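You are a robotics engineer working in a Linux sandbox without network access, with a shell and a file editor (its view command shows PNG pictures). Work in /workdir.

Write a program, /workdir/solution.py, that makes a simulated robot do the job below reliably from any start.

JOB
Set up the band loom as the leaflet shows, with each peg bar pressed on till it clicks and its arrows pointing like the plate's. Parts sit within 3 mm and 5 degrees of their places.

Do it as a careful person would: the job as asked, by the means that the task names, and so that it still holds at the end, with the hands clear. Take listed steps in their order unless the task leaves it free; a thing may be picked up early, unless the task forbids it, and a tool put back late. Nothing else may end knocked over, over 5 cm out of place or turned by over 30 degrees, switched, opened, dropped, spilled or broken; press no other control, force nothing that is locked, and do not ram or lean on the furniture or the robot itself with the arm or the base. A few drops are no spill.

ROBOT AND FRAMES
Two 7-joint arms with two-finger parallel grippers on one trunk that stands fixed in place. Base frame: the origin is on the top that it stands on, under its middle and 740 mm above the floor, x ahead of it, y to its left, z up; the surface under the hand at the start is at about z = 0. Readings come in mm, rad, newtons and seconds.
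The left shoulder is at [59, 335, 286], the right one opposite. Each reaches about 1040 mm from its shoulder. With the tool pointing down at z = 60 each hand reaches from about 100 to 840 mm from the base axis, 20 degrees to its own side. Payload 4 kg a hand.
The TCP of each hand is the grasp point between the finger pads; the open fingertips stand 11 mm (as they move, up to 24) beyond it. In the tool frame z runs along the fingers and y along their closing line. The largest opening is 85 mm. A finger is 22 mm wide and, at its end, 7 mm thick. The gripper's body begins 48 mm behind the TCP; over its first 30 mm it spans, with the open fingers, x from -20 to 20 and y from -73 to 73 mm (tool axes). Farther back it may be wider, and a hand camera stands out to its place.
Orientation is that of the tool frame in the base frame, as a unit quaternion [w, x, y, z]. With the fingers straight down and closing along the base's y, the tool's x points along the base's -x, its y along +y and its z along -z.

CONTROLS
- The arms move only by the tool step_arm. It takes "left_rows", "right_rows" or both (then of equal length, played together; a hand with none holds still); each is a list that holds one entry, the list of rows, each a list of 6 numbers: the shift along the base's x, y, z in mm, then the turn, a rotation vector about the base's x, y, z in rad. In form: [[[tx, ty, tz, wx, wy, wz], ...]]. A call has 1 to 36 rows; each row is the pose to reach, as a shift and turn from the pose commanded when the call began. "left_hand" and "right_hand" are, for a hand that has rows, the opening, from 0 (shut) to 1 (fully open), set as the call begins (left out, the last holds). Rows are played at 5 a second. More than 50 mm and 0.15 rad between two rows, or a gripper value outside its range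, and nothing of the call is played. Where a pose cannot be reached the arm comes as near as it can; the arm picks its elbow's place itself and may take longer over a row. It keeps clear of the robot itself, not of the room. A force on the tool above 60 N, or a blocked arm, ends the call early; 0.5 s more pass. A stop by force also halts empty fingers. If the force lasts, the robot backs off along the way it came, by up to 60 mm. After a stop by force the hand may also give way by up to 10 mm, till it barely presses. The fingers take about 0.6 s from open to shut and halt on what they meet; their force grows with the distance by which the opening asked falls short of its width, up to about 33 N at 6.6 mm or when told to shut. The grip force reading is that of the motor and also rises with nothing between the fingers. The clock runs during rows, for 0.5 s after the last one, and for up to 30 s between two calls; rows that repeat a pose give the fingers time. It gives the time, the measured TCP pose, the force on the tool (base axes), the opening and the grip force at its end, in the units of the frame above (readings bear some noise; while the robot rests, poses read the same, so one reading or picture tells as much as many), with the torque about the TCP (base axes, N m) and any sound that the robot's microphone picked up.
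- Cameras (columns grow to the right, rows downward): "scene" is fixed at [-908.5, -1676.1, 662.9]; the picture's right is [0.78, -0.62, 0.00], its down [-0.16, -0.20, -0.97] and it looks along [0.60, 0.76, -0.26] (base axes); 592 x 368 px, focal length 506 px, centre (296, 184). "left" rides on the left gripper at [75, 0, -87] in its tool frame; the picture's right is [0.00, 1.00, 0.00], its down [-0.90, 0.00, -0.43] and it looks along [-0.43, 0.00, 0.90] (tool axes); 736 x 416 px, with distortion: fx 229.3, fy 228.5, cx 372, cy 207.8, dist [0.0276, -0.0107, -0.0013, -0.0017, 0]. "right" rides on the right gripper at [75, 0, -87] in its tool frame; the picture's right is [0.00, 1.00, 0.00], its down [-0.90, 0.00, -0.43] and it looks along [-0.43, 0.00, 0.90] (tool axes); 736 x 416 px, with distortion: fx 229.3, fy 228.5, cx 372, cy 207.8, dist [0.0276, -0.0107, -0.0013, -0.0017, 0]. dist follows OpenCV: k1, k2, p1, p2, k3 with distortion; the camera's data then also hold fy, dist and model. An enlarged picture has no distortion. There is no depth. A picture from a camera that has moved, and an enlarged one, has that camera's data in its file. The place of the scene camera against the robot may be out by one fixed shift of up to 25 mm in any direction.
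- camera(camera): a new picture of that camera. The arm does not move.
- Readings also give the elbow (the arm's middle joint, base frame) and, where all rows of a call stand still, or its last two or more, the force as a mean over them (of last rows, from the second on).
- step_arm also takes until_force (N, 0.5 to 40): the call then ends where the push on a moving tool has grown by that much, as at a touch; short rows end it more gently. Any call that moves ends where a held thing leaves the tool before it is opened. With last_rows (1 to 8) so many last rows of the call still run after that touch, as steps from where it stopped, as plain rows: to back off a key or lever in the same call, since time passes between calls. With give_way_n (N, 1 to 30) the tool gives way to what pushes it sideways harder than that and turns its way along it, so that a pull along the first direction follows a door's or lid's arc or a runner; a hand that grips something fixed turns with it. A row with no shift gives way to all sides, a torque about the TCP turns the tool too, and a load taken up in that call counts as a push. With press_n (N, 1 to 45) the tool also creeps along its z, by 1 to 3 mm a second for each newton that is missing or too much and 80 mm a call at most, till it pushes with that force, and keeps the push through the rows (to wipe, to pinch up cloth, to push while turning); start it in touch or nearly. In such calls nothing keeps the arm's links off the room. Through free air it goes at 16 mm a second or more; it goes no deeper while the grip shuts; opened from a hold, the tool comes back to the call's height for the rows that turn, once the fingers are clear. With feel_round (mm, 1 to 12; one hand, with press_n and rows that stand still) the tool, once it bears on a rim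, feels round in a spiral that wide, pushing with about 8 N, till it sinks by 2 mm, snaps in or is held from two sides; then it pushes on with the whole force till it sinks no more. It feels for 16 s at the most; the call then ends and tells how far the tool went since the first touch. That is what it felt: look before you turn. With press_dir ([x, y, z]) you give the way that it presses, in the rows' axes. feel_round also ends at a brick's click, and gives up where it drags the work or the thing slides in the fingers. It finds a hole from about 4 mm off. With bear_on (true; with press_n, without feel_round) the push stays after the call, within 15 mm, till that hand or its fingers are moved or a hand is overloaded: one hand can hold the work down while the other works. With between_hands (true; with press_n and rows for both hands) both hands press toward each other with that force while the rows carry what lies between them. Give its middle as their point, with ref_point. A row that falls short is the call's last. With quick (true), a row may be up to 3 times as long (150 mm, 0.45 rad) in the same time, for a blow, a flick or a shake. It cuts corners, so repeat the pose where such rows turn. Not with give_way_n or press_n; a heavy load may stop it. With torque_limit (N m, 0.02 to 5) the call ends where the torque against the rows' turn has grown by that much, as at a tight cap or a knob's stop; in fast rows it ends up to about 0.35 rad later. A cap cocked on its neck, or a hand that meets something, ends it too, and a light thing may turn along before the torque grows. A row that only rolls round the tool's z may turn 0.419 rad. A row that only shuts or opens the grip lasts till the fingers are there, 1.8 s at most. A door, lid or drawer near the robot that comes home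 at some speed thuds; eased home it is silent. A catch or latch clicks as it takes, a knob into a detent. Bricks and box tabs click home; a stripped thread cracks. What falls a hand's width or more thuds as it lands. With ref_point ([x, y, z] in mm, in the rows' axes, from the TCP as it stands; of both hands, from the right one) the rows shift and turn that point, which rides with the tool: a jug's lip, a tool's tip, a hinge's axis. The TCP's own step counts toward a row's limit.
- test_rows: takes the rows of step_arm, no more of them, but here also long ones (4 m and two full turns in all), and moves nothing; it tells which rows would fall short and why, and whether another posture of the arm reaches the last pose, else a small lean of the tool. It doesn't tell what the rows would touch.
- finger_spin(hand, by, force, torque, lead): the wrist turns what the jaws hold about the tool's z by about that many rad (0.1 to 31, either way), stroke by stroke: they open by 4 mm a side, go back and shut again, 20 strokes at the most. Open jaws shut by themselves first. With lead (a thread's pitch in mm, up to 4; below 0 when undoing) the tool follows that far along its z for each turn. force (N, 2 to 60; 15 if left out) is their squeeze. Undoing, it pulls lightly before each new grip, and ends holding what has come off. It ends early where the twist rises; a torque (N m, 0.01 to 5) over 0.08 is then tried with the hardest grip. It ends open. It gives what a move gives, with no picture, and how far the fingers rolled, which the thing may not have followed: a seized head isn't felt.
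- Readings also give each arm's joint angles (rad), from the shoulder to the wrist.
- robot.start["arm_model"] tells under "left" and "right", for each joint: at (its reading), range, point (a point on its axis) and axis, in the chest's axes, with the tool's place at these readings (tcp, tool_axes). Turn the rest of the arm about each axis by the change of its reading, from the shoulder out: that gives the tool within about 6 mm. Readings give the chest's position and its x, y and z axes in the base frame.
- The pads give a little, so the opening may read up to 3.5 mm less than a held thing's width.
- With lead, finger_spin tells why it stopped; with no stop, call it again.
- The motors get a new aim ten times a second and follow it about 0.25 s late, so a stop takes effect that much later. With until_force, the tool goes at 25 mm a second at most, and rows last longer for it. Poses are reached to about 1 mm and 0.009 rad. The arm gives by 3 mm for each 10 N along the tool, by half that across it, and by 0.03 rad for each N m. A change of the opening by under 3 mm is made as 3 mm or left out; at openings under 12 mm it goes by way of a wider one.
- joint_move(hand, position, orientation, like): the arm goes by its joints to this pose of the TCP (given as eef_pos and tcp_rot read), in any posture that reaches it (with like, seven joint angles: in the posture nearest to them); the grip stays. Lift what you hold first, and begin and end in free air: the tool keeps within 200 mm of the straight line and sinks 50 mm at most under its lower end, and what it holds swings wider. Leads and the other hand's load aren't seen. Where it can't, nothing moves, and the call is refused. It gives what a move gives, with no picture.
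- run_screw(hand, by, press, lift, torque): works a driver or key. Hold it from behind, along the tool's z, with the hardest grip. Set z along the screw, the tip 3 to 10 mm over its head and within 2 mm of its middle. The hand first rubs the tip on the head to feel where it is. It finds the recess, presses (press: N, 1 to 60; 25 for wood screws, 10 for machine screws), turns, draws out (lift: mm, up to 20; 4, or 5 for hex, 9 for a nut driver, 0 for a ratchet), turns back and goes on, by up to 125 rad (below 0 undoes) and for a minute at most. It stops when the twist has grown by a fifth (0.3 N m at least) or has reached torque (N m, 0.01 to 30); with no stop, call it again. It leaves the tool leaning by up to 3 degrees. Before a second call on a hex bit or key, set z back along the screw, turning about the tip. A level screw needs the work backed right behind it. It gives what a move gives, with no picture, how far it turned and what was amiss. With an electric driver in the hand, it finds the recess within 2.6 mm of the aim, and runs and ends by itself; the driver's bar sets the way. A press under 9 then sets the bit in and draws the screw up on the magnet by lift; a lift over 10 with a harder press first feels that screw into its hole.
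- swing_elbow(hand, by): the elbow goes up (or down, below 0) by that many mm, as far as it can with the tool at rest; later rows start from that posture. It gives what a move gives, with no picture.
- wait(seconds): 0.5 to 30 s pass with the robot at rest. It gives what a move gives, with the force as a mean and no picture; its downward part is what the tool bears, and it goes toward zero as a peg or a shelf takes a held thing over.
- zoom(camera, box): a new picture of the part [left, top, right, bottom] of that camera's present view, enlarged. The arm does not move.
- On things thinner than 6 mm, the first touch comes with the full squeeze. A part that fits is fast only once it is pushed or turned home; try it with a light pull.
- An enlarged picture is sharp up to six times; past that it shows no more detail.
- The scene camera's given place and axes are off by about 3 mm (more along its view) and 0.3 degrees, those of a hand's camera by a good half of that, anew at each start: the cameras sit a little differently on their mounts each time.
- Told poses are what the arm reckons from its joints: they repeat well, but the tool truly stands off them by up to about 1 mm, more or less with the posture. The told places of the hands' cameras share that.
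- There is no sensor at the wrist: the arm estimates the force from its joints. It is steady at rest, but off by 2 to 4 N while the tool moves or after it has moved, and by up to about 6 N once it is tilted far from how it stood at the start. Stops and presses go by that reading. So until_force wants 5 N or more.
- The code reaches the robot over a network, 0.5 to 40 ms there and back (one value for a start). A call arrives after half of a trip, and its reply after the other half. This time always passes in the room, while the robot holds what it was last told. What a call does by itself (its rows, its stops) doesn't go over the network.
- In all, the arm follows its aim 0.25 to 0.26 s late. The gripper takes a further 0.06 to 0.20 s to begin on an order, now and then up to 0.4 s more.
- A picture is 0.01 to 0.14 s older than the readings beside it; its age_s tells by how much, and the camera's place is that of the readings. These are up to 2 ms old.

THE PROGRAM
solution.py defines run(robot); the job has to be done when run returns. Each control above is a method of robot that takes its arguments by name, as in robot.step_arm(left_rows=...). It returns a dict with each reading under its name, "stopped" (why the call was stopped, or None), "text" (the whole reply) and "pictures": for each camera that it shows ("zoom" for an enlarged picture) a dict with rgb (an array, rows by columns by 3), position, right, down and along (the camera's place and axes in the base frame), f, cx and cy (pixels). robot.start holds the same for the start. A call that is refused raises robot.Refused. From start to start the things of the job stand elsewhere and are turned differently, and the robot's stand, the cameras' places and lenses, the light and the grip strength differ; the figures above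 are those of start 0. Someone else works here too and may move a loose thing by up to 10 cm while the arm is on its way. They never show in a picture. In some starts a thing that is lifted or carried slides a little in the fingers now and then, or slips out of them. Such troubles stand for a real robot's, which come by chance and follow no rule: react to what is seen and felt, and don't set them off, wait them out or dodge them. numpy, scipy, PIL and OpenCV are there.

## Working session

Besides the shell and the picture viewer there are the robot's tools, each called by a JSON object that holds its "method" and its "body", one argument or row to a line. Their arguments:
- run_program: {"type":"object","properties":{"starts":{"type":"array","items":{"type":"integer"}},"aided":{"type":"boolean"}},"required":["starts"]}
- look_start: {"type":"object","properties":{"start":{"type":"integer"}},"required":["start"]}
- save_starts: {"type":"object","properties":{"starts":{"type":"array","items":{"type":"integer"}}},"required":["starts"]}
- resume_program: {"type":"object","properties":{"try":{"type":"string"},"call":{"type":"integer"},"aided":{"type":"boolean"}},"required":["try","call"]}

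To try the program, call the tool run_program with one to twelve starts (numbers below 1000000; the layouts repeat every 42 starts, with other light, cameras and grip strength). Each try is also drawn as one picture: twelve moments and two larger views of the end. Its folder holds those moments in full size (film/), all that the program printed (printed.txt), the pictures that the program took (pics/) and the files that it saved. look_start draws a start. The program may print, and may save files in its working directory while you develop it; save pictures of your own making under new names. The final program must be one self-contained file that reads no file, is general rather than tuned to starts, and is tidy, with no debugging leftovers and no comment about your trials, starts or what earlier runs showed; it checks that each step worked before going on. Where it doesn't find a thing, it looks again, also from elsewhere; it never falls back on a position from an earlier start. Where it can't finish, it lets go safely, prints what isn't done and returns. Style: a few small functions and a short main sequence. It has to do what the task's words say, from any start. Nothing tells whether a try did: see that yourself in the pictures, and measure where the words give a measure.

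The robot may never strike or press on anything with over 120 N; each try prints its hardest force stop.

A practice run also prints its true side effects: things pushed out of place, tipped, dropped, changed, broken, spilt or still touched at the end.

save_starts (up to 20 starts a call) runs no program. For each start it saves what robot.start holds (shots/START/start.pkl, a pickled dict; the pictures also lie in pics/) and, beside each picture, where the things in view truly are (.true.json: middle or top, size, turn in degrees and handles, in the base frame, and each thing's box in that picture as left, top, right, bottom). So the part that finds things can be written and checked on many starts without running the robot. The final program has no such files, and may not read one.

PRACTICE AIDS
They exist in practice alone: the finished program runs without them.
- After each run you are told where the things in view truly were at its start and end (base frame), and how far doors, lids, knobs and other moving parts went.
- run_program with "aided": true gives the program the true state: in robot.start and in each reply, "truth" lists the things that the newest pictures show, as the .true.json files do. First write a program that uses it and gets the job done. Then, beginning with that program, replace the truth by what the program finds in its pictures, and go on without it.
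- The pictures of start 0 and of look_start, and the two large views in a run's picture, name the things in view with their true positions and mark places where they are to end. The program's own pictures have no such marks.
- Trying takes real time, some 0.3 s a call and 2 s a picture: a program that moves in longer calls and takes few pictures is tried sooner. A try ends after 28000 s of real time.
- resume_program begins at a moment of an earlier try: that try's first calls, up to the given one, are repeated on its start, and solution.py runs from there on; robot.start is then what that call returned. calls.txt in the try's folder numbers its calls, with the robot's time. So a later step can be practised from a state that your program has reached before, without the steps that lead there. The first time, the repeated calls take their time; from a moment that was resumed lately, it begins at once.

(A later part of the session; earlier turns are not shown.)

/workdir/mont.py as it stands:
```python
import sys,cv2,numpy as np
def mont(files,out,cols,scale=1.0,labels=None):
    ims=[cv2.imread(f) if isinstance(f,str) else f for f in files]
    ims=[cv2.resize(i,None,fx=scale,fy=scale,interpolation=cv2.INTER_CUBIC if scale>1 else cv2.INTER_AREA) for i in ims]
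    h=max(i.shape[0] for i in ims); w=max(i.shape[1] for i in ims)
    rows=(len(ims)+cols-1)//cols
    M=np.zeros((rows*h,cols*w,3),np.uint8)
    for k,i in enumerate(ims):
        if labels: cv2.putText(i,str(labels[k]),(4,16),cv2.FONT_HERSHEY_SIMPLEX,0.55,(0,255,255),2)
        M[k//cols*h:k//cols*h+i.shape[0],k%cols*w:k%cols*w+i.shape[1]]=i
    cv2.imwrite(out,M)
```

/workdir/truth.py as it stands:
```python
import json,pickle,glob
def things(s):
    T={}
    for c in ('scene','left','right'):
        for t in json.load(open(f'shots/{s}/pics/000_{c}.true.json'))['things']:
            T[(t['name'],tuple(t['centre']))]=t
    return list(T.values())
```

```bash
cd /workdir; cat src/50_plan.py src/60_act.py src/70_main.py
```

```text
# ---------------------------------------------------------------- planning

HOVER = 60.0        # how far from a grip or a place the hand stops to look
FLIP = 65           # turned this far, a lying bar drops onto its underside when let go
TIP_GAP = 2.0       # between the fingertips and what a part stands on


@dataclass(eq=False)
class Grip:
    tool: np.ndarray    # in the part's frame
    width: float
    opening: float      # before the grip and after it
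    cost: float = 0.0


@dataclass(eq=False)
class Move:
    """A part is taken with a grip, let go at a pose, and then rests at a pose."""
    arm: Arm
    grip: Grip
    release: np.ndarray
    rest: np.ndarray
    slot: Slot | None       # None for a free spot on the table
    cost: float


def is_upright(part):
    return part.pose[2, 2] > 0.9


def pinch(part, frame, width, tilt, play=14, aside=0.0, tip_z=None):
    """Two grips, one for each camera side, along the y of a level frame and leaning toward its x."""
    lean = np.radians(tilt)
    tip_z = TIP_GAP + 11 * abs(np.sin(lean)) if tip_z is None else tip_z
    tips = frame @ pose(aside, 0, tip_z, pitch=tilt)
    return [Grip(inv(part.pose) @ tips @ pose(z=fingertip(width), yaw=yaw) @ DOWN, width, min(width + play, 85), abs(lean))
            for yaw in (0, 180)]


def placing_grips(part):
    """Upright grips from above, with which a part can go straight to its slot."""
    if not is_upright(part):
        return []
    if part.colour in PEGS:
        return pinch(part, part.pose, 16, 0, tip_z=3.0)
    if part.colour == "orange":
        return pinch(part, part.pose, 12, 0)
    return pinch(part, part.pose, 54, 0, tip_z=10.0)[:1]


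def lying_frame(part):
    """A level frame on the edge over which a lying bar stands up, with x toward its pegs."""
    pegs, across = part.pose[:3, 2], part.pose[:3, 1]
    edge = part.pose[:3, 3] - 8 * across * np.sign(across[2])
    return pose(*edge[:2], yaw=np.degrees(np.arctan2(pegs[1], pegs[0])))


def flipping_grips(part):
    """Grips on the ends of a lying bar, as deep as the table allows before and after the flip."""
    grips = []
    for tilt in (10, 20, 30, 40):
        a, b = np.radians([tilt, FLIP - tilt])
        back, aside = np.linalg.solve([[np.cos(a), -np.sin(a)], [np.cos(b), np.sin(b)]], TIP_GAP + 11 * np.sin([a, b]))
        for grip in pinch(part, lying_frame(part), 20 * PEGS[part.colour] - 1, tilt, 12,
                          back * np.sin(a) + aside * np.cos(a), back * np.cos(a) - aside * np.sin(a)):
            grip.cost = abs(tilt - 28) / 25
            grips.append(grip)
    return grips


def shifting_grips(part):
    """Any grips that will do to carry a part to a better spot."""
    centre = pose(*part.centre[:2], yaw=np.degrees(np.arctan2(part.pose[1, 0], part.pose[0, 0])))
    if part.colour == "orange":
        choices = [(centre @ pose(x), 12, 0) for x in (15, -15, 33, -33)]
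    elif part.colour not in PEGS:
        choices = [(part.pose, 54, 0), (part.pose @ pose(yaw=90), 44, 13)]
    elif is_upright(part):
        choices = [(centre, 16, 0)]
    else:
        choices = [(centre, 26, 0), (lying_frame(part) @ pose(4.5), 20 * PEGS[part.colour] - 1, 0)]
    return [grip for frame, width, z in choices for tilt in (0, 15, -15, 30, -30, 42, -42)
            for grip in pinch(part, frame @ pose(z=z), width, tilt, 12)]


def approach(tool, shares=(1, 0.7, 0.45, 0.25, 0.1, 0)):
    """Poses from the hover down to a tool pose, or to each of several."""
    back = UP - tool[..., :3, 2]
    back *= HOVER / norm(back, axis=-1, keepdims=True)
    return np.stack([shifted(tool, share * back) for share in shares], -3)


def effort(start, postures):
    """How much it costs to go to these postures; infinite where one can't be held."""
    slack = np.minimum(postures - JOINT_LOW, JOINT_HIGH - postures).min(-1)
    cost = 0.5 * norm(postures - start, axis=-1) + 0.5 * np.abs(postures[..., 2]) + 4 * np.maximum(0.2 - slack, 0)
    return np.where(slack > 0, cost, np.inf)


def stances(side, start, tools, opening, blocks, margin=1.5, extra=0.0):
    """Yields cost, index and hover posture of the tool poses that the arm can go down to, cheapest first."""
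    ends = inverse(side, approach(tools, (1, 0))[:, None], np.array(SWINGS)[:, None])
    costs = np.where(within_limits(ends[:, :, 1]), effort(start, ends[:, :, 0]), np.inf) + np.reshape(extra, (-1, 1))
    hand = hand_balls(opening)
    for k in np.argsort(costs.min(1))[:np.isfinite(costs.min(1)).sum()]:
        if (clearance(apply(approach(tools[k]), hand[:, :3]), hand[:, 3], blocks) < [8] + [margin] * 5).any():
            continue
        for j in np.argsort(costs[k])[:np.isfinite(costs[k]).sum()]:
            if clearance(*robot_balls(side, ends[k, j], hand[-1:]), blocks).min() > 10:
                yield costs[k, j], k, ends[k, j, 0]
                break


def free_spots(table, part, count=24):
    """Places on the table with their costs; those near a part and the plate, with room around, are cheap."""
    grid = [(x, table.plate[1, 3] + y) for x in range(130, 620, 25) for y in range(-475, 500, 25)]
    spots = np.c_[np.vstack([part.centre[:2], grid]), np.full(len(grid) + 1, 15.0)]
    blocks = [b for b in table.obstacles(part) if b is not TABLE]
    blocks += [b for slot in LEAFLET[-1] for b in part_blocks(slot.colour, table.plate @ slot.place)]
    room = clearance(spots[:, None], 0, blocks) - np.ptp(CORNERS[part.colour][:, 0]) / 2
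    far_from_all = clearance(spots[:, None] + 60 * UP, 0, TRUNK + table.room + table.clutter)
    cost = (norm(spots - table.plate[:3, 3], axis=1) + norm(spots - part.centre, axis=1)) / 400
    cost += np.maximum(30 - room, 0) / 40 + np.maximum(140 - far_from_all, 0) / 60
    chosen = []
    for k in np.argsort(cost):
        if len(chosen) < count and room[k] > 5 and all(norm(spots[k] - spots[j]) > 45 for j in chosen):
            chosen.append(k)
    return zip(spots[chosen], cost[chosen]), blocks


def table_goals(table, part, flip):
    """Poses at the release and at rest, and costs, that put a part on a free spot."""
    if flip:
        on_edge = inv(lying_frame(part)) @ part.pose
        release, rest = (pose(8, z=z, pitch=-turn) @ on_edge for turn, z in ((FLIP, 1), (90, 0)))
    else:
        rest = shifted(part.pose, -part.centre * (1, 1, 0))
        release = shifted(rest, UP)
    spots, blocks = free_spots(table, part)
    goals = [(pose(x, y, yaw=yaw), cost) for (x, y, _), cost in spots for yaw in range(0, 360, 30)]
    balls = np.vstack([load_balls(part.colour, T) for T in (release, rest)])
    return [(T @ release, T @ rest, cost) for T, cost in goals
            if clearance(apply(T, balls[:, :3])[None], balls[:, 3], blocks)[0] > 14]


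def moves(arms, table, part, grips, goals, slot=None):
    """Yields the ways to take a part to the goals, cheapest first."""
    def with_grip(arm, grip):
        blocks, tool = table.obstacles(part) + other_arm(arms, arm), part.pose @ grip.tool
        for cost, _, posture in stances(arm.side, arm.joints, tool[None], grip.opening, blocks):
            cost += grip.cost + 3 * sum(max(gap(tool, failed)) < 8 for failed in part.failed)
            releases, rests, costs = map(np.array, zip(*goals))
            for total, k, _ in stances(arm.side, posture, releases @ grip.tool, release_opening(grip, slot), blocks,
                                       0.0 if slot else 1.5, cost + costs):
                yield Move(arm, grip, releases[k], rests[k], slot, total)

    ways = [with_grip(arm, grip) for arm in arms for grip in grips if goals]
    return heapq.merge(*ways, key=lambda move: move.cost)


def release_opening(grip, slot):
    """Among the rows of pegs the fingers may only just let go."""
    return grip.width + 4 if slot else grip.opening


def parked(side):
    """The posture in which an arm waits, high above the table."""
    return np.array([0, -0.15, 0, 1.15, 0, 1.8, 1.57 if side == "left" else -1.57])


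def other_arm(arms, arm):
    other = arms[arms[0] is arm]
    return other.blocks(parked(other.side))


def varied(moves):
    """Leaves out the moves that end much like an earlier one."""
    ends = []
    for move in itertools.islice(moves, 600):
        alike = [turn for far, turn in (gap(move.rest, end) for end in ends) if far < 30]
        if len(alike) < 3 and min(alike, default=180) > 40:
            ends.append(move.rest)
            yield move


def plan(arms, table, part, slot, steps):
    """The first of at most so many moves that bring a part to its slot, with the cost of all; or None."""
    goal = table.plate @ slot.place
    direct = next(moves(arms, table, part, placing_grips(part), [(goal, goal, 0)], slot), None)
    flip = steps == 2 and not is_upright(part)
    if direct or steps == 1:
        return direct
    grips, found = (flipping_grips if flip else shifting_grips)(part), []
    for k, move in enumerate(varied(moves(arms, table, part, grips, table_goals(table, part, flip)))):
        if k >= (24 if not found else 8 if steps == 2 else 3):
            break
        before, part.pose = part.pose, move.rest
        following = plan(arms, table, part, slot, steps - 1)
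        part.pose = before
        if following:
            move.cost += following.cost + (following.arm is not move.arm)
            found.append(move)
    return min(found, key=lambda move: move.cost, default=None)


def can_reach(arms, table, slot, but=None):
    """Whether some arm could let go of a part in its slot."""
    part = Part(slot.colour, table.plate @ slot.place)
    return any(True for arm in arms for grip in placing_grips(part)
               for _ in stances(arm.side, arm.joints, (part.pose @ grip.tool)[None], release_opening(grip, slot),
                                table.obstacles(but) + other_arm(arms, arm), 0.0))


def next_move(arms, table, slot):
    """The part to take next for a slot and what to do with it, or None."""
    parts = sorted((part for part in table.loose if part.colour == slot.colour),
                   key=lambda part: (len(part.failed), not is_upright(part), norm(part.centre - table.plate[:3, 3])))
    for steps, part in itertools.product((2, 3), parts):
        if can_reach(arms, table, slot, part) and (move := plan(arms, table, part, slot, steps)):
            return part, move
    return None

# ---------------------------------------------------------------- getting about

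def stopovers(side, start, goal):
    """Postures through which an arm may go: above both ends of its way, and scattered toward its parking place."""
    ends, random = np.array([start, goal]), np.random.default_rng(0)
    above = [inverse(side, shifted(forward(side, ends)[0], by * UP), ends[:, 2]) for by in (50, 130, 260)]
    scattered = [ends + share * (parked(side) - ends) * (random.random((2, 7)) < 0.6) + random.normal(0, 0.25, (2, 7))
                 for share in np.linspace(0.1, 1, 40)]
    stops = np.vstack(above + scattered + [parked(side)])
    return stops[within_limits(stops)]


def find_way(start, goal, stops, is_free):
    """The shortest free joint path to a goal by way of some of the stops, or None."""
    stops = np.vstack([start, goal, stops])
    lengths = norm(stops[:, None] - stops, axis=2) + 0.2
    queue, reached = [(0.0, 0.0, (0,))], set()
    while queue:
        _, gone, path = heapq.heappop(queue)
        here = path[-1]
        if here in reached or here and not is_free(joint_line(*stops[list(path[-2:])])):
            continue
        if here == 1:
            return joint_line(*stops[list(path)])
        reached.add(here)
        for k, length in enumerate(lengths[here]):
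            heapq.heappush(queue, (gone + length + lengths[k, 1], gone + length, path + (k,)))
    return None


def travel(arms, table, arm, posture, opening=None, then=(), park_other=True):
    """Moves an arm to a posture along a clear way, after the other arm has made room."""
    other = arms[arms[0] is arm]
    if park_other and gap(other.tool, forward(other.side, parked(other.side)[None])[0][0])[0] > 30:
        travel(arms, table, other, parked(other.side), park_other=False)
    hand = np.vstack([hand_balls(width) for width in {arm.opening, opening or arm.opening}])
    if arm.load:
        hand = np.vstack([hand, load_balls(arm.load.colour, arm.in_hand)])
    blocks = table.obstacles(arm.load) + other.blocks(other.posture())
    start, floor = arm.posture(), [block(pose(), (3000, 3000, 30))]

    def room(path):
        return clearance(*robot_balls(arm.side, path, hand), blocks + floor)

    ends = np.array([start, posture])
    places, leeway = forward(arm.side, ends)[0][:, :3, 3], np.minimum(room(ends), 20) - 2

    def is_free(path, allowance=0.0):
        """Near its ends a way may be as tight as they are; farther on it has to be wider."""
        away = norm(forward(arm.side, path)[0][:, None, :3, 3] - places, axis=2)
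        needed = np.minimum((leeway + away / 12).min(1), 20) - allowance
        return all((room(path[k::4]) > needed[k::4]).all() for k in (3, 1) if k < len(path))

    def is_safe(path, descent):
        inside = within_limits(np.vstack([path[-1:], descent]), 0.08).all() and within_limits(path, 0.15).all()
        arm_room = clearance(*robot_balls(arm.side, descent, hand_balls(85)[-1:]), blocks)
        return inside and is_free(joint_line(*path), 5) and arm_room.min() > 5

    stops = stopovers(arm.side, start, posture)
    way = find_way(start, posture, stops[room(stops) > 10], is_free)
    if way is None:
        raise Setback("no clear way")
    check(arm.follow(way, is_safe, then, opening))


def go_over(arms, table, choice, tools, opening, margin=1.5, but=None):
    """Brings one of a choice of arms to the hover of one of the tool poses, and tells which arm."""
    options = [(cost, k, posture, arm) for arm in choice for cost, k, posture in itertools.islice(
        stances(arm.side, arm.posture(), np.array(tools), opening, table.obstacles(but) + other_arm(arms, arm), margin), 1)]
    if not options:
        raise Setback("out of reach")
    _, k, posture, arm = min(options, key=lambda option: option[0])
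    travel(arms, table, arm, posture, None if arm.load else opening, approach(tools[k]))
    return arm


def check(stopped):
    if stopped:
        raise Setback(stopped)


# ---------------------------------------------------------------- looking round

def station(x, y, yaw, z=330):
    return pose(x, y, z, yaw=yaw) @ DOWN


def look_round(arm, table):
    """A wide picture, followed by enlarged ones of the parts in it that are new."""
    shot = arm.look()
    table.hide_filled(shot)
    for colour in STOCK:
        for _, contour in blobs(shot, colour):
            place = shot.locate(contour.mean(0), 10)
            if table.missing()[colour] and table.near(colour, place, 25) is None:
                table.note(arm.look(place, 110))
    return shot


def map_room(table, shots):
    back, table.left_wall = find_wall(shots, 0), find_wall(shots, 1)
    table.room = [block(pose(back + 500), (500, 3000, 2000)), block(pose(0, table.left_wall + 500), (3000, 500, 2000))]
    table.room += find_leaflets(shots, back)


def survey(arms, table):
    """Finds the walls, the leaflets, the plate, the parts and whatever else stands about."""
    left, right = arms
    shots = []
    for arm in arms:
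        goal = station(370, SHOULDER[arm.side][1], -90 if arm is left else 90)
        check(arm.set_joints(inverse(arm.side, goal, 0.0), goal))
        shots.append(look_round(arm, table))
    table.left_wall = find_wall(shots, 1)
    table.room = [block(pose(0, table.left_wall + 500), (3000, 500, 2000)), block(pose(1000), (700, 3000, 255))]
    tour = [(right, -50), (left, 50)] + ([(left, table.left_wall - 200)] if table.left_wall > 630 else [])
    for arm, y in tour:
        travel(arms, table, arm, inverse(arm.side, station(370, y, -90 if arm is left else 90), 0.0))
        shots.append(look_round(arm, table))
    map_room(table, shots)
    table.plate = find_plate(shots)
    search(arms, table, table.plate[:3, 3])
    table.clutter = find_clutter(shots, [b for b in table.obstacles() if b is not TABLE])


def search(arms, table, near):
    """Looks from ever more places, the nearest first, till all parts are found."""
    places = [(x, table.plate[1, 3] + y) for x in (200, 420) for y in (-400, -130, 130, 400)]
    places = [near[:2]] + sorted(places, key=lambda place: norm(place - near[:2]))
    for yaws, (x, y) in itertools.product([(180, 135, -135, 90, -90), (0, 45, -45)], places):
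        if not table.missing():
            return
        try:
            tools = [station(np.clip(x, 200, 480), min(y, table.left_wall - 130), yaw, z) for yaw in yaws for z in (150, 220)]
            look_round(go_over(arms, table, arms, tools, 85), table)
        except Setback:
            continue


# ---------------------------------------------------------------- handling parts

def take(arms, table, part, move):
    """Looks at a part from close by, grips it and lifts it; not if it lies otherwise than was thought."""
    arm, grip, expected = move.arm, move.grip, part.pose
    go_over(arms, table, [arm], [expected @ grip.tool], grip.opening, but=part)
    part.grain = np.inf
    if part not in table.note(arm.look(part.centre)):
        table.lose(part)
        look_round(arm, table)
        return False
    if not is_upright(part) and gap(part.pose, expected)[1] > 160:
        part.pose = part.pose @ pose(yaw=180)
    far, turn = gap(part.pose, expected)
    if far > 8 or turn > 12:
        return False
    line = list(approach(part.pose @ grip.tool))
    check(arm.play(line[:4]))
    stopped = arm.line(line[-1], step=5, until_force=10) or arm.grip(0)
    if stopped or abs(arm.opening - grip.width) > 3:
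        part.failed.append(line[-1])
        let_go(arm, grip.opening)
        raise Setback("the grip missed")
    arm.load, arm.in_hand = part, inv(grip.tool)
    check(arm.play(line[::-1]))
    return True


def see_load(arm):
    """Measures how the part sits in the fingers."""
    colour = arm.load.colour
    shot = arm.look(Part(colour, arm.tool @ arm.in_hand).centre, 55, hide_load=False)
    T, agreed = shot.fit(SHAPES[colour], colour, arm.tool @ arm.in_hand, IN_HAND, (24, 12, 6, 4), arm.tool[:3, :3])
    if agreed < 0.4:
        raise Setback("the part has slid in the fingers")
    arm.in_hand = inv(arm.tool) @ T


def let_go(arm, opening):
    """Opens the fingers and draws the hand back."""
    arm.load = None
    arm.grip(opening)
    check(arm.play(list(approach(arm.aim)[::-1])))


def put_down(arms, table, move):
    """Sets the held part down on a free spot."""
    arm, part = move.arm, move.arm.load
    line = list(approach(move.release @ move.grip.tool))
    go_over(arms, table, [arm], line[-1:], move.grip.opening, but=part)
    check(arm.play(line[:4]))
    arm.line(line[-1], step=5, until_force=8)
    check(arm.opening < 3 and "the part has slipped out")
    part.pose = move.rest
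    let_go(arm, move.grip.opening)


def see_plate(arm, table):
    """The plate's pose as this camera sees it."""
    shot = arm.look()
    table.hide_filled(shot)
    T, agreed = shot.fit(SHAPES["plate"], "plate", table.plate, NEARLY_LEVEL, (12, 8, 5, 3, 3))
    if agreed < 0.5:
        raise Setback("the plate is not seen")
    table.plate = levelled(T)
    return T


def press_home(arm, goal):
    """Lowers the held part and pushes it in, feeling round if it catches; tells whether it is home."""
    is_bar, clicks = arm.load.colour in PEGS, arm.clicks
    force = 30 if is_bar else 10

    def is_home():
        return arm.clicks > clicks if is_bar else arm.tool[2, 3] < goal[2, 3] + 3

    arm.line(goal, step=3, until_force=8)
    if arm.tool[2, 3] > goal[2, 3] + 14:
        return False
    arm.play([arm.aim] * 5, press_n=force)
    if not is_home():
        arm.play([arm.aim] * 5, press_n=force + 8, feel_round=3)
    return is_home()


def seat(arms, table, move):
    """Brings the held part to its slot and presses it home."""
    arm, part, slot = move.arm, move.arm.load, move.slot
    opening = release_opening(move.grip, slot)
    go_over(arms, table, [arm], [move.release @ move.grip.tool], opening, 0.0, part)
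    for _ in range(3):
        for height in (30, 18):
            see_load(arm)
            goal = see_plate(arm, table) @ slot.place @ inv(arm.in_hand)
            check(arm.play([shifted(goal, z * UP) for z in (arm.tool[2, 3] - goal[2, 3], height, height)]))
        if press_home(arm, goal):
            table.loose.remove(part)
            table.filled.append(slot)
            let_go(arm, opening)
            arm.look(apply(table.plate, slot.place[None, :3, 3])[0])
            return
        check(arm.line(shifted(goal, 45 * UP), step=15))
    raise Setback("the part does not go in")


def set_aside(arms, table, arm):
    """Frees a hand: puts down what it holds, or notes that it has lost it."""
    part = arm.load
    part.pose = arm.tool @ arm.in_hand
    if arm.opening < 3:
        table.lose(part)
        arm.load = None
        return
    grip = Grip(inv(arm.in_hand), arm.opening, min(arm.opening + 12, 85))
    rest = max(RESTS[part.colour], key=lambda T: T[2, :3] @ part.pose[2, :3])
    raise NotImplementedError


def advance(arms, table, slot):
    """Makes one move toward filling a slot."""
    for arm in arms:
        if arm.load:
            set_aside(arms, table, arm)
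    if table.lost_at is not None:
        near, table.lost_at = table.lost_at, None
        search(arms, table, near)
    found = next_move(arms, table, slot)
    if found is None:
        raise Setback("no plan")
    part, move = found
    if take(arms, table, part, move):
        (seat if move.slot else put_down)(arms, table, move)


def run(robot):
    arms, table = [Arm(robot, "left"), Arm(robot, "right")], Table()
    survey(arms, table)
    for slot in itertools.chain(*LEAFLET):
        for _ in range(12):
            if slot in table.filled:
                break
            try:
                advance(arms, table, slot)
            except Setback as setback:
                if str(setback) == "no plan":
                    break
```

```bash
cd /workdir; cat x_log.py x_few.py lg rp.py t_plan.py ed.py; ls runs | tail -20
```

```text
# ======== dev only
import pickle,time,traceback,os
np.set_printoptions(precision=2,suppress=True,linewidth=200)
LOG=open('log.txt','w');DATA={'shots':[],'tables':[]};NPIC=[0];NCALL=[0];TRUTH=[None]
def log(*a):print(*a,file=LOG,flush=True)
def six(T):return np.r_[T[:3,3],Rotation.from_matrix(T[:3,:3]).as_euler('ZYX',degrees=True)]
class Spy:
    def __init__(s,r):s._r=r;s.start=r.start;s.Refused=r.Refused
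    def __getattr__(s,n):
        def f(**k):
            NCALL[0]+=1
            r=getattr(s._r,n)(**k);TRUTH[0]=r.get('truth',TRUTH[0])
            side=k.get('hand') or k.get('camera') or ('left' if 'left_rows' in k else 'right')
            if n in('camera','zoom'):NPIC[0]=r;return r
            o={a:b for a,b in k.items() if 'rows' not in a and a not in('position','orientation','like','hand')}
            rows=k.get(side+'_rows',[[]])[0]
            extra={a:b for a,b in r.items() if not a.startswith(('left','right','chest','stopped')) and a not in('t','stopped','text','pictures','truth')}
            log(f"  #{NCALL[0]} t{r['t']:.1f} {n[:5]} {side[0]} n{len(rows)}",{a:round(b,2) if isinstance(b,float) else b for a,b in o.items()} or'',np.array(r[side+'_eef_pos']),'F',np.array(r[side+'_wrist_force']),'w',r[side+'_grip_width'],r[side+'_grasp_force'],(r['stopped'] or'').replace('the force on the tool changed by as much as was asked','TOUCH')[:200].split('; the commanded')[0],extra or'')
            return r
        return f
def _wrap(name,show=lambda a,r:''):
    g=globals()[name]
    def f(*a,**k):
        t=time.process_time();r=g(*a,**k);log(name,show(a,r),'cpu%.1f'%(time.process_time()-t));return r
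    globals()[name]=f
_look=Arm.look
def look(s,at=None,*a,**k):
    sh=_look(s,at,*a,**k);sh.n=NCALL[0]
    p=NPIC[0]['pictures'][s.side if at is None else 'zoom'];d=change(s.aim,s.tool);log('   pic',sh.n,'err',d[:3],np.degrees(d[3:]))
    DATA['shots'].append(dict(n=sh.n,side=s.side,tool=s.tool,opening=s.opening,mount=s.mount,wood=s.wood,truth=NPIC[0].get('truth'),fits=[],pic={k:v for k,v in p.items() if k!='rgb'},png=cv2.imencode('.png',np.ascontiguousarray(p['rgb']))[1]))
    sh.rec=DATA['shots'][-1];return sh
Arm.look=look
_fit=Shot.fit
def fit(s,shape,colour,T,freedom=ON_TABLE,*a,**k):
    r=_fit(s,shape,colour,T,freedom,*a,**k)
    if freedom is not ON_TABLE and hasattr(s,'rec'):
        s.rec['fits'].append((colour,T,r[0],r[1]));log('   fit',s.n,colour,'d',six(inv(T)@r[0]),'agr%.2f'%r[1])
    return r
Shot.fit=fit
_note=Table.note
def note(s,shot):
    old={p:p.pose for p in s.loose};r=_note(s,shot)
    shot.rec['fits']+=[(p.colour,p.pose,p.pose,p.score) for p in r]
    log('   note',shot.n,[(p.colour,p.centre[:2].round().tolist(),round(float(p.score),2),np.round(gap(old[p],p.pose),1).tolist() if p in old else'new') for p in r],[('GONE',p.colour) for p in old if p not in s.loose] or'');return r
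Table.note=note
_play=Arm.play
def play(s,poses,*a,**k):
    r=_play(s,poses,*a,**k);d=change(poses[-1],s.tool)
    log('        err',d[:3],np.degrees(d[3:]),'q',s.joints.round(1));return r
Arm.play=play
_take=take
def take(arms,table,part,move):
    kind='SEAT' if move.slot else 'FLIP' if move.rest[2,2]>.9 and not is_upright(part) else 'SHIFT'
    log('==',kind,part.colour,move.arm.side,six(part.pose).round(),'->',six(move.rest).round(),'tool',six(part.pose@move.grip.tool).round(),'cost%.1f'%move.cost,'filled',len(table.filled),'cpu%.0f'%time.process_time())
    DATA['tables'].append((NCALL[0],pickle.dumps(dict(room=table.room,clutter=table.clutter,plate=table.plate,left_wall=table.left_wall,loose=[(p.colour,p.pose) for p in table.loose],filled=len(table.filled),joints=[a.joints for a in arms]))))
    return _take(arms,table,part,move)
_advance=advance
def advance(*a):
    try:return _advance(*a)
    except Setback as e:log('!! SETBACK',str(e)[:100],[f.name for f in traceback.extract_tb(e.__traceback__)][2:]);raise
_search=search
def search(arms,table,near):
    m=table.missing()
    if m:log('!! SEARCH',dict(m),near.round())
    _search(arms,table,near)
    if m:log('!! SEARCH end',dict(table.missing()))
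_wrap('survey',lambda a,r:(six(a[1].plate),dict(a[1].missing()),len(a[1].clutter),a[1].left_wall))
_run=run
def run(robot):
    try:_run(Spy(robot))
    except BaseException as e:
        log(traceback.format_exc());print('EXC',repr(e))
    finally:pickle.dump(DATA,open('data.pkl','wb'))
LEAFLET[0]=[];LEAFLET[1]=[]
#!/bin/bash
# lg RUN [grep -A n pattern | tail n]
f=$(ls -d /workdir/runs/$1*)/log.txt
grep -v '^        err\|^   pic\|^    \+[~^]' $f | cut -c1-${W:-190}
from lib import *
class Run:
    def __init__(s,name):
        s.dir=glob.glob(f'/workdir/runs/{name}*')[0];s.D=pickle.load(open(s.dir+'/data.pkl','rb'));s.by={r['n']:r for r in s.D['shots']}
    def shot(s,n):
        r=s.by[n];p=dict(r['pic'],rgb=cv2.imdecode(r['png'],1));sh=Shot(p,r['wood'],r['mount'])
        sh.draw(hand_shape(r['opening']),r['tool'],sh.hidden);sh.draw(COLUMNS,np.eye(4),sh.hidden);sh.rec=r;sh.tool=r['tool'];return sh
    def view(s,n,k=1,hid=False):
        sh=s.shot(n);im=overlay(sh,[(SHAPES[c],T1) for c,T0,T1,q in sh.rec['fits']],k)
        if hid:cv2.drawContours(im,cv2.findContours(cv2.resize(sh.hidden,None,fx=k,fy=k),cv2.RETR_LIST,cv2.CHAIN_APPROX_NONE)[0],-1,(0,0,255),1)
        return im
    def table(s,n):
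        d=pickle.loads([t for k,t in s.D['tables'] if k<=n][-1]);tb=Table()
        tb.room,tb.clutter,tb.plate,tb.left_wall=d['room'],d['clutter'],d['plate'],d['left_wall'];tb.loose=[Part(*p) for p in d['loose']];tb.filled=list(itertools.chain(*LEAFLET))[:d['filled']];tb.joints=d['joints'];return tb
def show(name,ns,cols=2,scale=1,hid=True,out='v/a.png'):
    R=Run(name);mont([R.view(n,1,hid) for n in ns],out,cols,scale,ns)
PAL=np.array([(120,160,200),(255,255,255),(60,60,60),(0,255,0),(200,0,120),(180,100,255),(255,0,0),(0,255,255),(0,120,255),(160,160,0)],np.uint8)
from lib import *
from truth import things
import sys,json
class FakeArm(Arm):
    def __init__(s,side):s.side=side;s.joints=parked(side)
COL={v:k for k,v in TN.items() if k not in('blue','yellow')}
def world(s):
    T=things(s);tb=Table();pl=[t for t in T if 'plate' in t['name']][0]
    tb.plate=pose(*pl['centre'][:2],yaw=pl['yaw']);cups=sorted([t for t in T if 'cup' in t['name']],key=lambda t:t['centre'][1])
    for t in T:
        P=pose(*t['centre'][:2],yaw=t['yaw'])
        if 'bar' in t['name']:tb.loose.append(Part(COL[t['name']],P@LYING[0] if t['tilt'] else P))
        if 'hook' in t['name']:tb.loose.append(Part('orange',P@pose(-27,-1)))
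    for t,c in zip(cups,('blue','yellow')):tb.loose.append(Part(c,pose(*t['centre'][:2],yaw=t['yaw']+180)@pose(-5)))
    return tb
if __name__=='__main__':
  for s in (5,8,12,17,20,21):
    shots,T=shots_of(s);tb=world(s)
    wx,wy=find_wall(shots,0),find_wall(shots,1)
    tb.room=[block(pose(wx+500),(500,3000,2000)),block(pose(0,wy+500),(3000,500,2000))]+find_leaflets(shots,wx)
    arms=[FakeArm('left'),FakeArm('right')];out=[];t0=time.time()
    for part in tb.loose:
        slot=[sl for st in LEAFLET for sl in st if sl.colour==part.colour][0]
        t=time.time();m=plan(arms,tb,part,slot,2) or plan(arms,tb,part,slot,3)
        if m is None:out.append('\n  NONE %s %s'%(part.colour,six(part.pose).round()));continue
        kind='D' if m.slot else 'F' if m.rest[2,2]>.9 and not is_upright(part) else 'S'
        out.append('%s%s%s%.1f/%d/%.1f'%(part.colour[:2],m.arm.side[0],kind,m.cost,norm(m.rest[:2,3]-part.pose[:2,3]),time.time()-t))
    print(s,' '.join(out))
import os;os.chdir('/workdir')
def sub(f,a,b,n=1):
    f=f if '.' in f else [p for p in __import__('glob').glob('src/%s_*.py'%f)][0]
    s=open(f).read();assert a in s,(f,a);assert n==0 or s.count(a)==n,(f,a,s.count(a));open(f,'w').write(s.replace(a,b))
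010_start20
010_start21
010_start5
010_start8
011_start5
012_start5
013_start5
014_start5
015_start12
015_start20
015_start21
015_start5
016_start20
016_start5
017_start0
017_start1
017_start2
017_start3
017_start4
017_start5
```

```bash
cd /workdir; cat lib.py | head -80; ls runs/017_start2 runs/017_start2/film | head -40; for s in 0 1 2 3 4 5; do echo "--- $s"; ./lg 017_start$s | grep '^!!' | cut -c1-150; done
```

```text
import glob,pickle,time
for f in sorted(glob.glob('/workdir/src/*.py')): exec(compile(open(f).read(),f,'exec'))
from mont import mont
np.set_printoptions(precision=2,suppress=True,linewidth=160)
def load(s): return pickle.load(open(f'/workdir/runs/010_start{s}/shots.pkl','rb'))
def overlay(shot,items=(),k=1,dbg=False,crop=None):
    im=cv2.resize(np.clip(shot.rgb,0,255).astype(np.uint8)[...,::-1],None,fx=k,fy=k,interpolation=cv2.INTER_CUBIC).copy()
    for shape,T in items:
        p,n=shot.outline(shape,T,3.0/k)
        for u in (shot.project(p)+.5)*k-.5: cv2.circle(im,tuple(np.round(u*16).astype(int).tolist()),8,(0,255,0),-1,cv2.LINE_AA,4)
    if dbg:
        uv,n,o,w,r,d=shot.debug
        for u,ww in zip((uv+n*o[:,None]+.5)*k-.5,w):
            if ww>0: cv2.circle(im,tuple(np.round(u*16).astype(int).tolist()),8,(0,0,255),-1,cv2.LINE_AA,4)
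    if crop is not None:
        c=((shot.project(crop[0][None])[0]+.5)*k).astype(int);h=crop[1]
        im=cv2.getRectSubPix(im,(2*h,2*h),(float(c[0]),float(c[1])))
    return im
def six(T): 
    return np.r_[T[:3,3],Rotation.from_matrix(T[:3,:3]).as_euler('ZYX',degrees=True)]
from scipy.optimize import least_squares
def handeye(S,side,shape=None,show=False):
    """multi-view reference: returns mount (camera frame), plate pose, residuals"""
    P=[p for p in S if p['side']==side];w=wood_tint(P[0]['rgb']);V=[]
    for p in P:
        t=[t for t in p['truth'] if t['name']=='loom plate']
        if not t:continue
        sh=Shot(p,w,np.eye(4));T0=pose(*t[0]['centre'][:2],yaw=t[0]['yaw'])
        T,q=sh.fit(shape or SHAPES['plate'],'plate',T0,(20,20,20,.3,.3,.3),(8,5,3,3,3))
        if p['name']=='c':V.append((sh.camera,inv(sh.camera)@T,T0,q,sh.debug))
    if not V:return None
    def res(x):
        X=twist(x[:6]);Pl=pose(x[6],x[7],0,yaw=x[8])@np.eye(4)
        Pl=V[0][2]@Pl
        return np.r_[np.concatenate([change(Pl,c@X@m)*(1,1,1,150,150,150) for c,m,*_ in V]),x[:3]/10,x[3:6]*60]
    r=least_squares(res,np.zeros(9))
    return twist(r.x[:6]),V[0][2]@pose(r.x[6],r.x[7],0,yaw=r.x[8]),r,V,w
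NOM=pose(75.1,-.09,-87.58,90,0,-25.48)
TN={'green':'short peg bar','purple':'medium peg bar','pink':'long peg bar','blue':'band cup','yellow':'band cup','orange':'band hook','plate':'loom plate'}
def shots_of(s,names='s'):
    S=load(s);out=[];W={};M={}
    for p in S:
        side=p['side']
        if side not in W:
            W[side]=wood_tint(p['rgb']);h=handeye(S,side);M[side]=h[0] if h else np.eye(4)
        if p['name'] in names:
            sh=Shot(p,W[side],M[side]);sh.draw(hand_shape(85),Shot(p,0,np.eye(4)).camera@inv(NOM),sh.hidden);sh.draw(COLUMNS,np.eye(4),sh.hidden);sh.side=side;out.append(sh)
    from truth import things
    T={(t['name'],tuple(t['centre'])):t for p in S for t in p['truth']}
    T.update({(t['name'],tuple(t['centre'])):t for t in things(s)})
    return out,list(T.values())
def judge(p,T):
    c=p.centre if p.colour!='orange' else apply(p.pose,np.array([[27,1,7.]]))[0]
    ts=[t for t in T if t['name']==TN[p.colour]]
    if not ts:return 999,0,0
    t=min(ts,key=lambda t:norm(np.array(t['centre'][:2])-c[:2]));e=six(p.pose)
    return norm(np.array(t['centre'][:2])-c[:2]),(e[3]-t['yaw']+180)%360-180,e[5]
def drawmap(shots,blocks,k=2):
    V=[from_above(sh) for sh in shots];d=np.array([np.where(l<0,1e9,norm(GRID-sh.camera[:3,3],axis=-1)) for (r,l),sh in zip(V,shots)])
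    im=np.take_along_axis(np.array([r for r,l in V]),d.argmin(0)[None,...,None],0)[0];im[d.min(0)>1e8]=0
    im=cv2.resize(im.astype(np.uint8)[::-1,::-1,::-1],None,fx=k,fy=k).copy()
    for b in blocks:
        R=b[:9].reshape(3,3);P=(cuboid(*[(-h,h) for h in b[12:15]+b[15]])+b[9:12])@R.T
        if abs(R[2,2])<.99 and b[15]==0:P=(cuboid((-b[12],),(-b[13],b[13]),(-135,b[14]))+b[9:12])@R.T
        uv=np.c_[(GRID[0,-1,1]-P[:,1])/CELL+.5,(GRID[-1,0,0]-P[:,0])/CELL+.5]*k-.5
        cv2.polylines(im,[cv2.convexHull(np.round(uv).astype(np.int32))],True,(0,255,0),1)
    return im[60:,60:-80]
runs/017_start2:
calls.txt
data.pkl
film
film.png
log.txt
pics
printed.txt
solution.py

runs/017_start2/film:
00_0s.png
01_29s.png
02_70s.png
03_94s.png
04_141s.png
05_183s.png
06_258s.png
07_323s.png
08_449s.png
09_560s.png
10_733s.png
11_788s.png
--- 0
!! SETBACK the part has slid in the fingers ['seat', 'see_load']
--- 1
--- 2
!! SETBACK stopped in row 17 (left hand): the held thing left the tool; the commanded pose is now the measured  ['put_down', 'go_over', 'travel', 'che
!! SEARCH {'green': 1} [ 315. -163.   80.]
!! SEARCH end {}
!! SETBACK stopped in row 6 (left hand): the held thing left the tool; the commanded pose is now the measured o ['seat', 'go_over', 'travel', 'check']
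!! SEARCH {'purple': 1} [380. 168.  75.]
!! SEARCH end {}
!! SEARCH {'purple': 1} [509. 374.   8.]
!! SEARCH end {}
!! SETBACK no plan []
!! SETBACK stopped in row 5 (right hand): the held thing left the tool; the commanded pose is now the measured  ['seat', 'go_over', 'travel', 'check']
!! SEARCH {'green': 1} [289.  25.  73.]
!! SEARCH end {}
!! SETBACK no plan []
--- 3
!! SETBACK stopped in row 6 (left hand): the held thing left the tool; the commanded pose is now the measured o ['take', 'take', 'check']
!! SEARCH {'purple': 1} [ 205. -145.   73.]
!! SEARCH end {}
--- 4
!! SEARCH {'green': 1} [388.  60.  -0.]
!! SEARCH end {}
!! SETBACK no clear way ['take', 'take', 'go_over', 'travel']
!! SETBACK no clear way ['take', 'take', 'go_over', 'travel']
!! SETBACK no clear way ['take', 'take', 'go_over', 'travel']
!! SETBACK no clear way ['take', 'take', 'go_over', 'travel']
!! SETBACK no clear way ['take', 'take', 'go_over', 'travel']
!! SETBACK no clear way ['take', 'take', 'go_over', 'travel']
!! SETBACK no clear way ['take', 'take', 'go_over', 'travel']
!! SETBACK no clear way ['take', 'take', 'go_over', 'travel']
!! SETBACK no clear way ['take', 'take', 'go_over', 'travel']
!! SETBACK no clear way ['take', 'take', 'go_over', 'travel']
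!! SETBACK no clear way ['take', 'take', 'go_over', 'travel']
!! SETBACK no clear way ['take', 'take', 'go_over', 'travel']
!! SETBACK the grip missed ['take', 'take']
!! SETBACK no clear way ['take', 'take', 'go_over', 'travel']
!! SETBACK no clear way ['take', 'take', 'go_over', 'travel']
!! SETBACK no clear way ['take', 'take', 'go_over', 'travel']
!! SETBACK no clear way ['take', 'take', 'go_over', 'travel']
!! SETBACK no clear way ['take', 'take', 'go_over', 'travel']
!! SETBACK no clear way ['take', 'take', 'go_over', 'travel']
!! SETBACK no clear way ['take', 'take', 'go_over', 'travel']
!! SETBACK no clear way ['take', 'take', 'go_over', 'travel']
!! SETBACK no clear way ['take', 'take', 'go_over', 'travel']
!! SETBACK no clear way ['take', 'take', 'go_over', 'travel']
!! SETBACK no clear way ['take', 'take', 'go_over', 'travel']
!! SETBACK no clear way ['take', 'take', 'go_over', 'travel']
!! SETBACK no clear way ['take', 'take', 'go_over', 'travel']
!! SETBACK no clear way ['take', 'take', 'go_over', 'travel']
!! SETBACK no clear way ['take', 'take', 'go_over', 'travel']
!! SETBACK no clear way ['take', 'take', 'go_over', 'travel']
!! SETBACK no clear way ['take', 'take', 'go_over', 'travel']
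!! SETBACK no clear way ['take', 'take', 'go_over', 'travel']
!! SETBACK no clear way ['take', 'take', 'go_over', 'travel']
!! SETBACK no clear way ['take', 'take', 'go_over', 'travel']
!! SETBACK no clear way ['take', 'take', 'go_over', 'travel']
!! SETBACK no clear way ['take', 'take', 'go_over', 'travel']
!! SETBACK no clear way ['take', 'take', 'go_over', 'travel']
!! SETBACK no clear way ['take', 'take', 'go_over', 'travel']
!! SETBACK no clear way ['take', 'take', 'go_over', 'travel']
!! SETBACK no clear way ['take', 'take', 'go_over', 'travel']
!! SETBACK no clear way ['take', 'take', 'go_over', 'travel']
!! SETBACK no clear way ['take', 'take', 'go_over', 'travel']
!! SETBACK no clear way ['take', 'take', 'go_over', 'travel']
!! SETBACK no clear way ['take', 'take', 'go_over', 'travel']
!! SETBACK no clear way ['take', 'take', 'go_over', 'travel']
!! SETBACK no clear way ['take', 'take', 'go_over', 'travel']
!! SETBACK no clear way ['take', 'take', 'go_over', 'travel']
!! SETBACK no clear way ['take', 'take', 'go_over', 'travel']
!! SETBACK no clear way ['take', 'take', 'go_over', 'travel']
!! SETBACK no clear way ['take', 'take', 'go_over', 'travel']
!! SETBACK no clear way ['take', 'take', 'go_over', 'travel']
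!! SETBACK no clear way ['take', 'take', 'go_over', 'travel']
!! SETBACK no clear way ['take', 'take', 'go_over', 'travel']
!! SETBACK no clear way ['take', 'take', 'go_over', 'travel']
!! SETBACK no clear way ['take', 'take', 'go_over', 'travel']
!! SETBACK no clear way ['take', 'take', 'go_over', 'travel']
!! SETBACK no clear way ['take', 'take', 'go_over', 'travel']
!! SETBACK no clear way ['take', 'take', 'go_over', 'travel']
!! SETBACK no clear way ['take', 'take', 'go_over', 'travel']
!! SETBACK no clear way ['take', 'take', 'go_over', 'travel']
!! SETBACK no clear way ['take', 'take', 'go_over', 'travel']
!! SETBACK no clear way ['take', 'take', 'go_over', 'travel']
--- 5
!! SETBACK stopped in row 4 (right hand): the held thing left the tool; the commanded pose is now the measured  ['put_down', 'go_over', 'travel', 'che
```

View /workdir/start0/pics/000_scene.png

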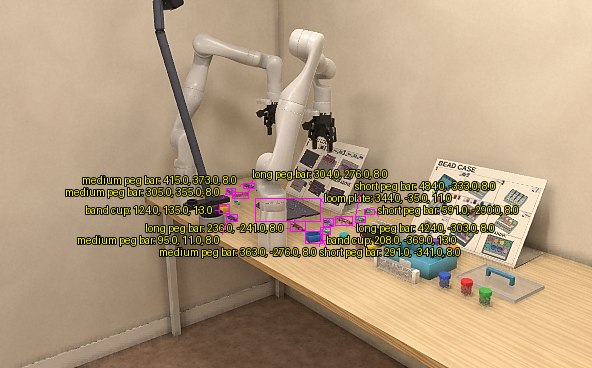

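```bash
cd /workdir; for s in 2 3 5; do echo "--- $s"; W=230 ./lg 017_start$s | grep -B5 -A1 'held thing left' | grep -v '^!!' | cut -c1-230; done; cat runs/017_start2/printed.txt | head; W=200 ./lg 017_start0 | grep -B22 -A3 'has slid'
```

```text
--- 2
   note 98 [('green', [390.0, -88.0], 0.95, [1.8, 0.3])] 
  #99 t128.4 step_ l n4  [395.1 -81.8  42.2] F [-0.2  1.8  1.4] w 51.1 0.1  
  #100 t129.5 step_ l n3 {'until_force': 10} [393.  -84.7  27.9] F [0.5 1.7 2.5] w 51.1 0.0  
  #101 t130.8 step_ l n2 {'left_hand': 0.0} [393.  -84.8  27.9] F [0.  2.5 2.2] w 38.9 42.5  
  #102 t132.5 step_ l n6  [402.6 -72.9  86.8] F [0.6 1.7 0.4] w 38.9 43.0  
  #103 t136.4 step_ l n19  [ 330.5 -163.5   92.9] F [0.1 1.9 1.9] w 0.0 34.1 stopped in row 17 (left hand): the held thing left the tool 
--
   note 200 [('purple', [352.0, 422.0], 0.94, [3.6, 0.3])] 
  #201 t281.5 step_ l n4  [350.8 422.4  42.8] F [0.1 0.1 1.6] w 30.0 0.1  
  #202 t282.8 step_ l n4 {'until_force': 10} [351.3 421.7  27.6] F [ 1.  -0.1  1.3] w 30.0 0.1  
  #203 t283.9 step_ l n2 {'left_hand': 0.0} [351.2 422.1  27.7] F [ 0.9 -0.7  1.1] w 16.1 42.7  
  #204 t285.6 step_ l n6  [351.1 422.7  88. ] F [ 1.7  0.3 -0.3] w 16.1 42.8  
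  #205 t287.5 step_ l n9  [379.8 167.7  90. ] F [0.3 1.  1.2] w 0.0 35.1 stopped in row 6 (left hand): the held thing left the tool 
--
   note 419 [('green', [306.0, -131.0], 0.95, [2.7, 0.2])] 
  #420 t598.0 step_ r n4  [ 305.6 -131.5   42.2] F [ 0.5 -0.1  1.5] w 30.0 0.0  
  #421 t599.4 step_ r n4 {'until_force': 10} [ 305.8 -131.6   26.8] F [ 0.4 -2.4 -0.5] w 30.0 0.1  
  #422 t600.5 step_ r n2 {'right_hand': 0.0} [ 305.8 -131.6   26.8] F [ 0.4 -2.4 -0.6] w 16.1 42.0  
  #423 t602.2 step_ r n6  [ 305.5 -131.4   87.3] F [ 2.8 -0.5 -1.8] w 16.1 42.7  
  #424 t603.5 step_ r n8  [288.6  25.2  87.8] F [-0.8  0.3  0.4] w 0.0 34.4 stopped in row 5 (right hand): the held thing left the tool 
--- 3
  #128 t170.2 step_ l n14 {'left_hand': 0.35} [ 204.6 -145.6   88.2] F [ 1.8  0.2 -0.8] w 30.0 0.1  
   note 129 [('purple', [205.0, -146.0], 0.98, [0.3, 0.6])] 
  #130 t171.6 step_ l n4  [ 205.3 -145.7   42.6] F [1.9 0.6 0.3] w 30.0 0.0  
  #131 t172.7 step_ l n3 {'until_force': 10} [ 205.3 -145.7   28.2] F [0.1 0.3 1.2] w 30.0 0.0  
  #132 t174.0 step_ l n2 {'left_hand': 0.0} [ 205.3 -145.7   28.3] F [0.1 0.3 1.3] w 15.8 39.1  
  #133 t175.9 step_ l n6  [ 204.9 -145.5   88.4] F [1.3 1.4 0. ] w 0.0 31.1 stopped in row 6 (left hand): the held thing left the tool 
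--- 5
   note 272 [('pink', [498.0, -284.0], 0.93, [2.1, 0.1])] 
  #273 t383.0 step_ r n4  [ 500.1 -285.5   33.8] F [-1.2 -0.5  1.9] w 85.1 0.1  
  #274 t384.3 step_ r n4 {'until_force': 10} [ 497.6 -283.2   19.5] F [-2.4 -0.6  0.1] w 85.1 0.0  
  #275 t385.6 step_ r n2 {'right_hand': 0.0} [ 497.6 -283.3   19.4] F [-2.5 -0.5  0.3] w 78.9 29.8  
  #276 t387.4 step_ r n6  [ 509.4 -293.6   77.4] F [-3.1 -0.6  2. ] w 78.9 29.7  
  #277 t388.9 step_ r n21  [ 532.6 -314.7  148.7] F [-1.4  0.8  1.4] w 27.7 1.5 stopped in row 4 (right hand): the held thing left the tool 
Traceback (most recent call last):
== FLIP purple left [291. 356.   8.  76.   0.  90.] -> [380. 189.   0. -30.   0.   0.] tool [306. 353.  24. -14.  30. 180.] cost4.2 filled 5 cpu13
  #182 t241.7 step_ l n13 {'left_hand': 0.84} [320.9 349.8  82. ] F [ 3.  -3.4  0.6] w 71.5 0.0  
   note 183 [('pink', [304.0, 275.0], 0.93, [0.5, 180.0]), ('purple', [204.0, 427.0], 0.91, [1.3, 0.3]), ('purple', [305.0, 353.0], 0.82, [1.1, 0.2])] 
  #184 t243.3 step_ l n4  [310.4 352.1  38.5] F [ 2.5 -2.1 -0.8] w 71.5 0.0  
  #185 t244.4 step_ l n3 {'until_force': 10} [307.6 353.   24.2] F [ 4.7 -2.1  1.5] w 71.5 0.0  
  #186 t245.7 step_ l n2 {'left_hand': 0.0} [307.7 353.1  24.3] F [ 4.7 -2.2  1.6] w 58.8 33.1  
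  #187 t247.6 step_ l n6  [322.5 348.6  82.2] F [ 2.7 -2.6  0.5] w 58.8 32.8  
  #188 t251.8 step_ l n18  [392.7 211.9  82. ] F [ 3.9 -0.9  0.5] w 58.8 33.2  
  #189 t253.1 step_ l n4  [385.  199.2  39.1] F [ 3.4 -1.1  1.9] w 58.8 32.8  
  #190 t254.4 step_ l n4 {'until_force': 8} [383.8 196.5  25.3] F [4.4 0.9 6.5] w 58.8 33.3  
  #191 t255.5 step_ l n2 {'left_hand': 0.84} [383.2 195.8  25.3] F [ 4.1 -0.8  3.7] w 71.2 0.0  
  #192 t257.4 step_ l n6  [392.7 211.6  82.4] F [ 3.3 -1.9  2.4] w 71.2 0.1  
== SEAT purple right [380. 189.   0. -30.   0.   0.] -> [ 376. -103.    8. -100.    0.    0.] tool [380. 189.  28. 150.  -0. 180.] cost1.5 filled 5 cpu14
  #193 t260.8 step_ l n13  [364.8 330.4 580.1] F [ 0.  -0.2  1.5] w 71.2 0.1  
  #194 t266.1 step_ r n20 {'right_hand': 0.35} [380.  188.8  88.3] F [ 0.6 -0.9  1.5] w 30.5 0.1  
   note 195 [('green', [417.0, 271.0], 0.94, [0.9, 0.8]), ('purple', [380.0, 189.0], 0.95, [0.3, 0.2])] 
  #196 t267.5 step_ r n4  [379.5 189.4  43.5] F [ 0.  -0.4  0.8] w 30.5 0.1  
  #197 t268.9 step_ r n4 {'until_force': 10} [379.  188.8  28.7] F [-0.1  0.3  1.4] w 30.5 0.1  
  #198 t270.9 step_ r n2 {'right_hand': 0.0} [379.2 189.1  28.9] F [0.  0.8 3.4] w 16.0 32.5  
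  #199 t272.6 step_ r n6  [379.1 189.1  88. ] F [-0.4  0.4  0.7] w 16.0 33.5  
  #200 t275.2 step_ r n10  [ 376.1 -103.2   96. ] F [0.3 0.6 1.1] w 8.0 32.9  
   fit 201 purple d [-5.19 -0.78 -2.71  3.83 12.91 -0.43] agr0.31
!! SETBACK the part has slid in the fingers ['seat', 'see_load']
Traceback (most recent call last):
  File "solution.py", line 1427, in run
    try:_run(Spy(robot))
```

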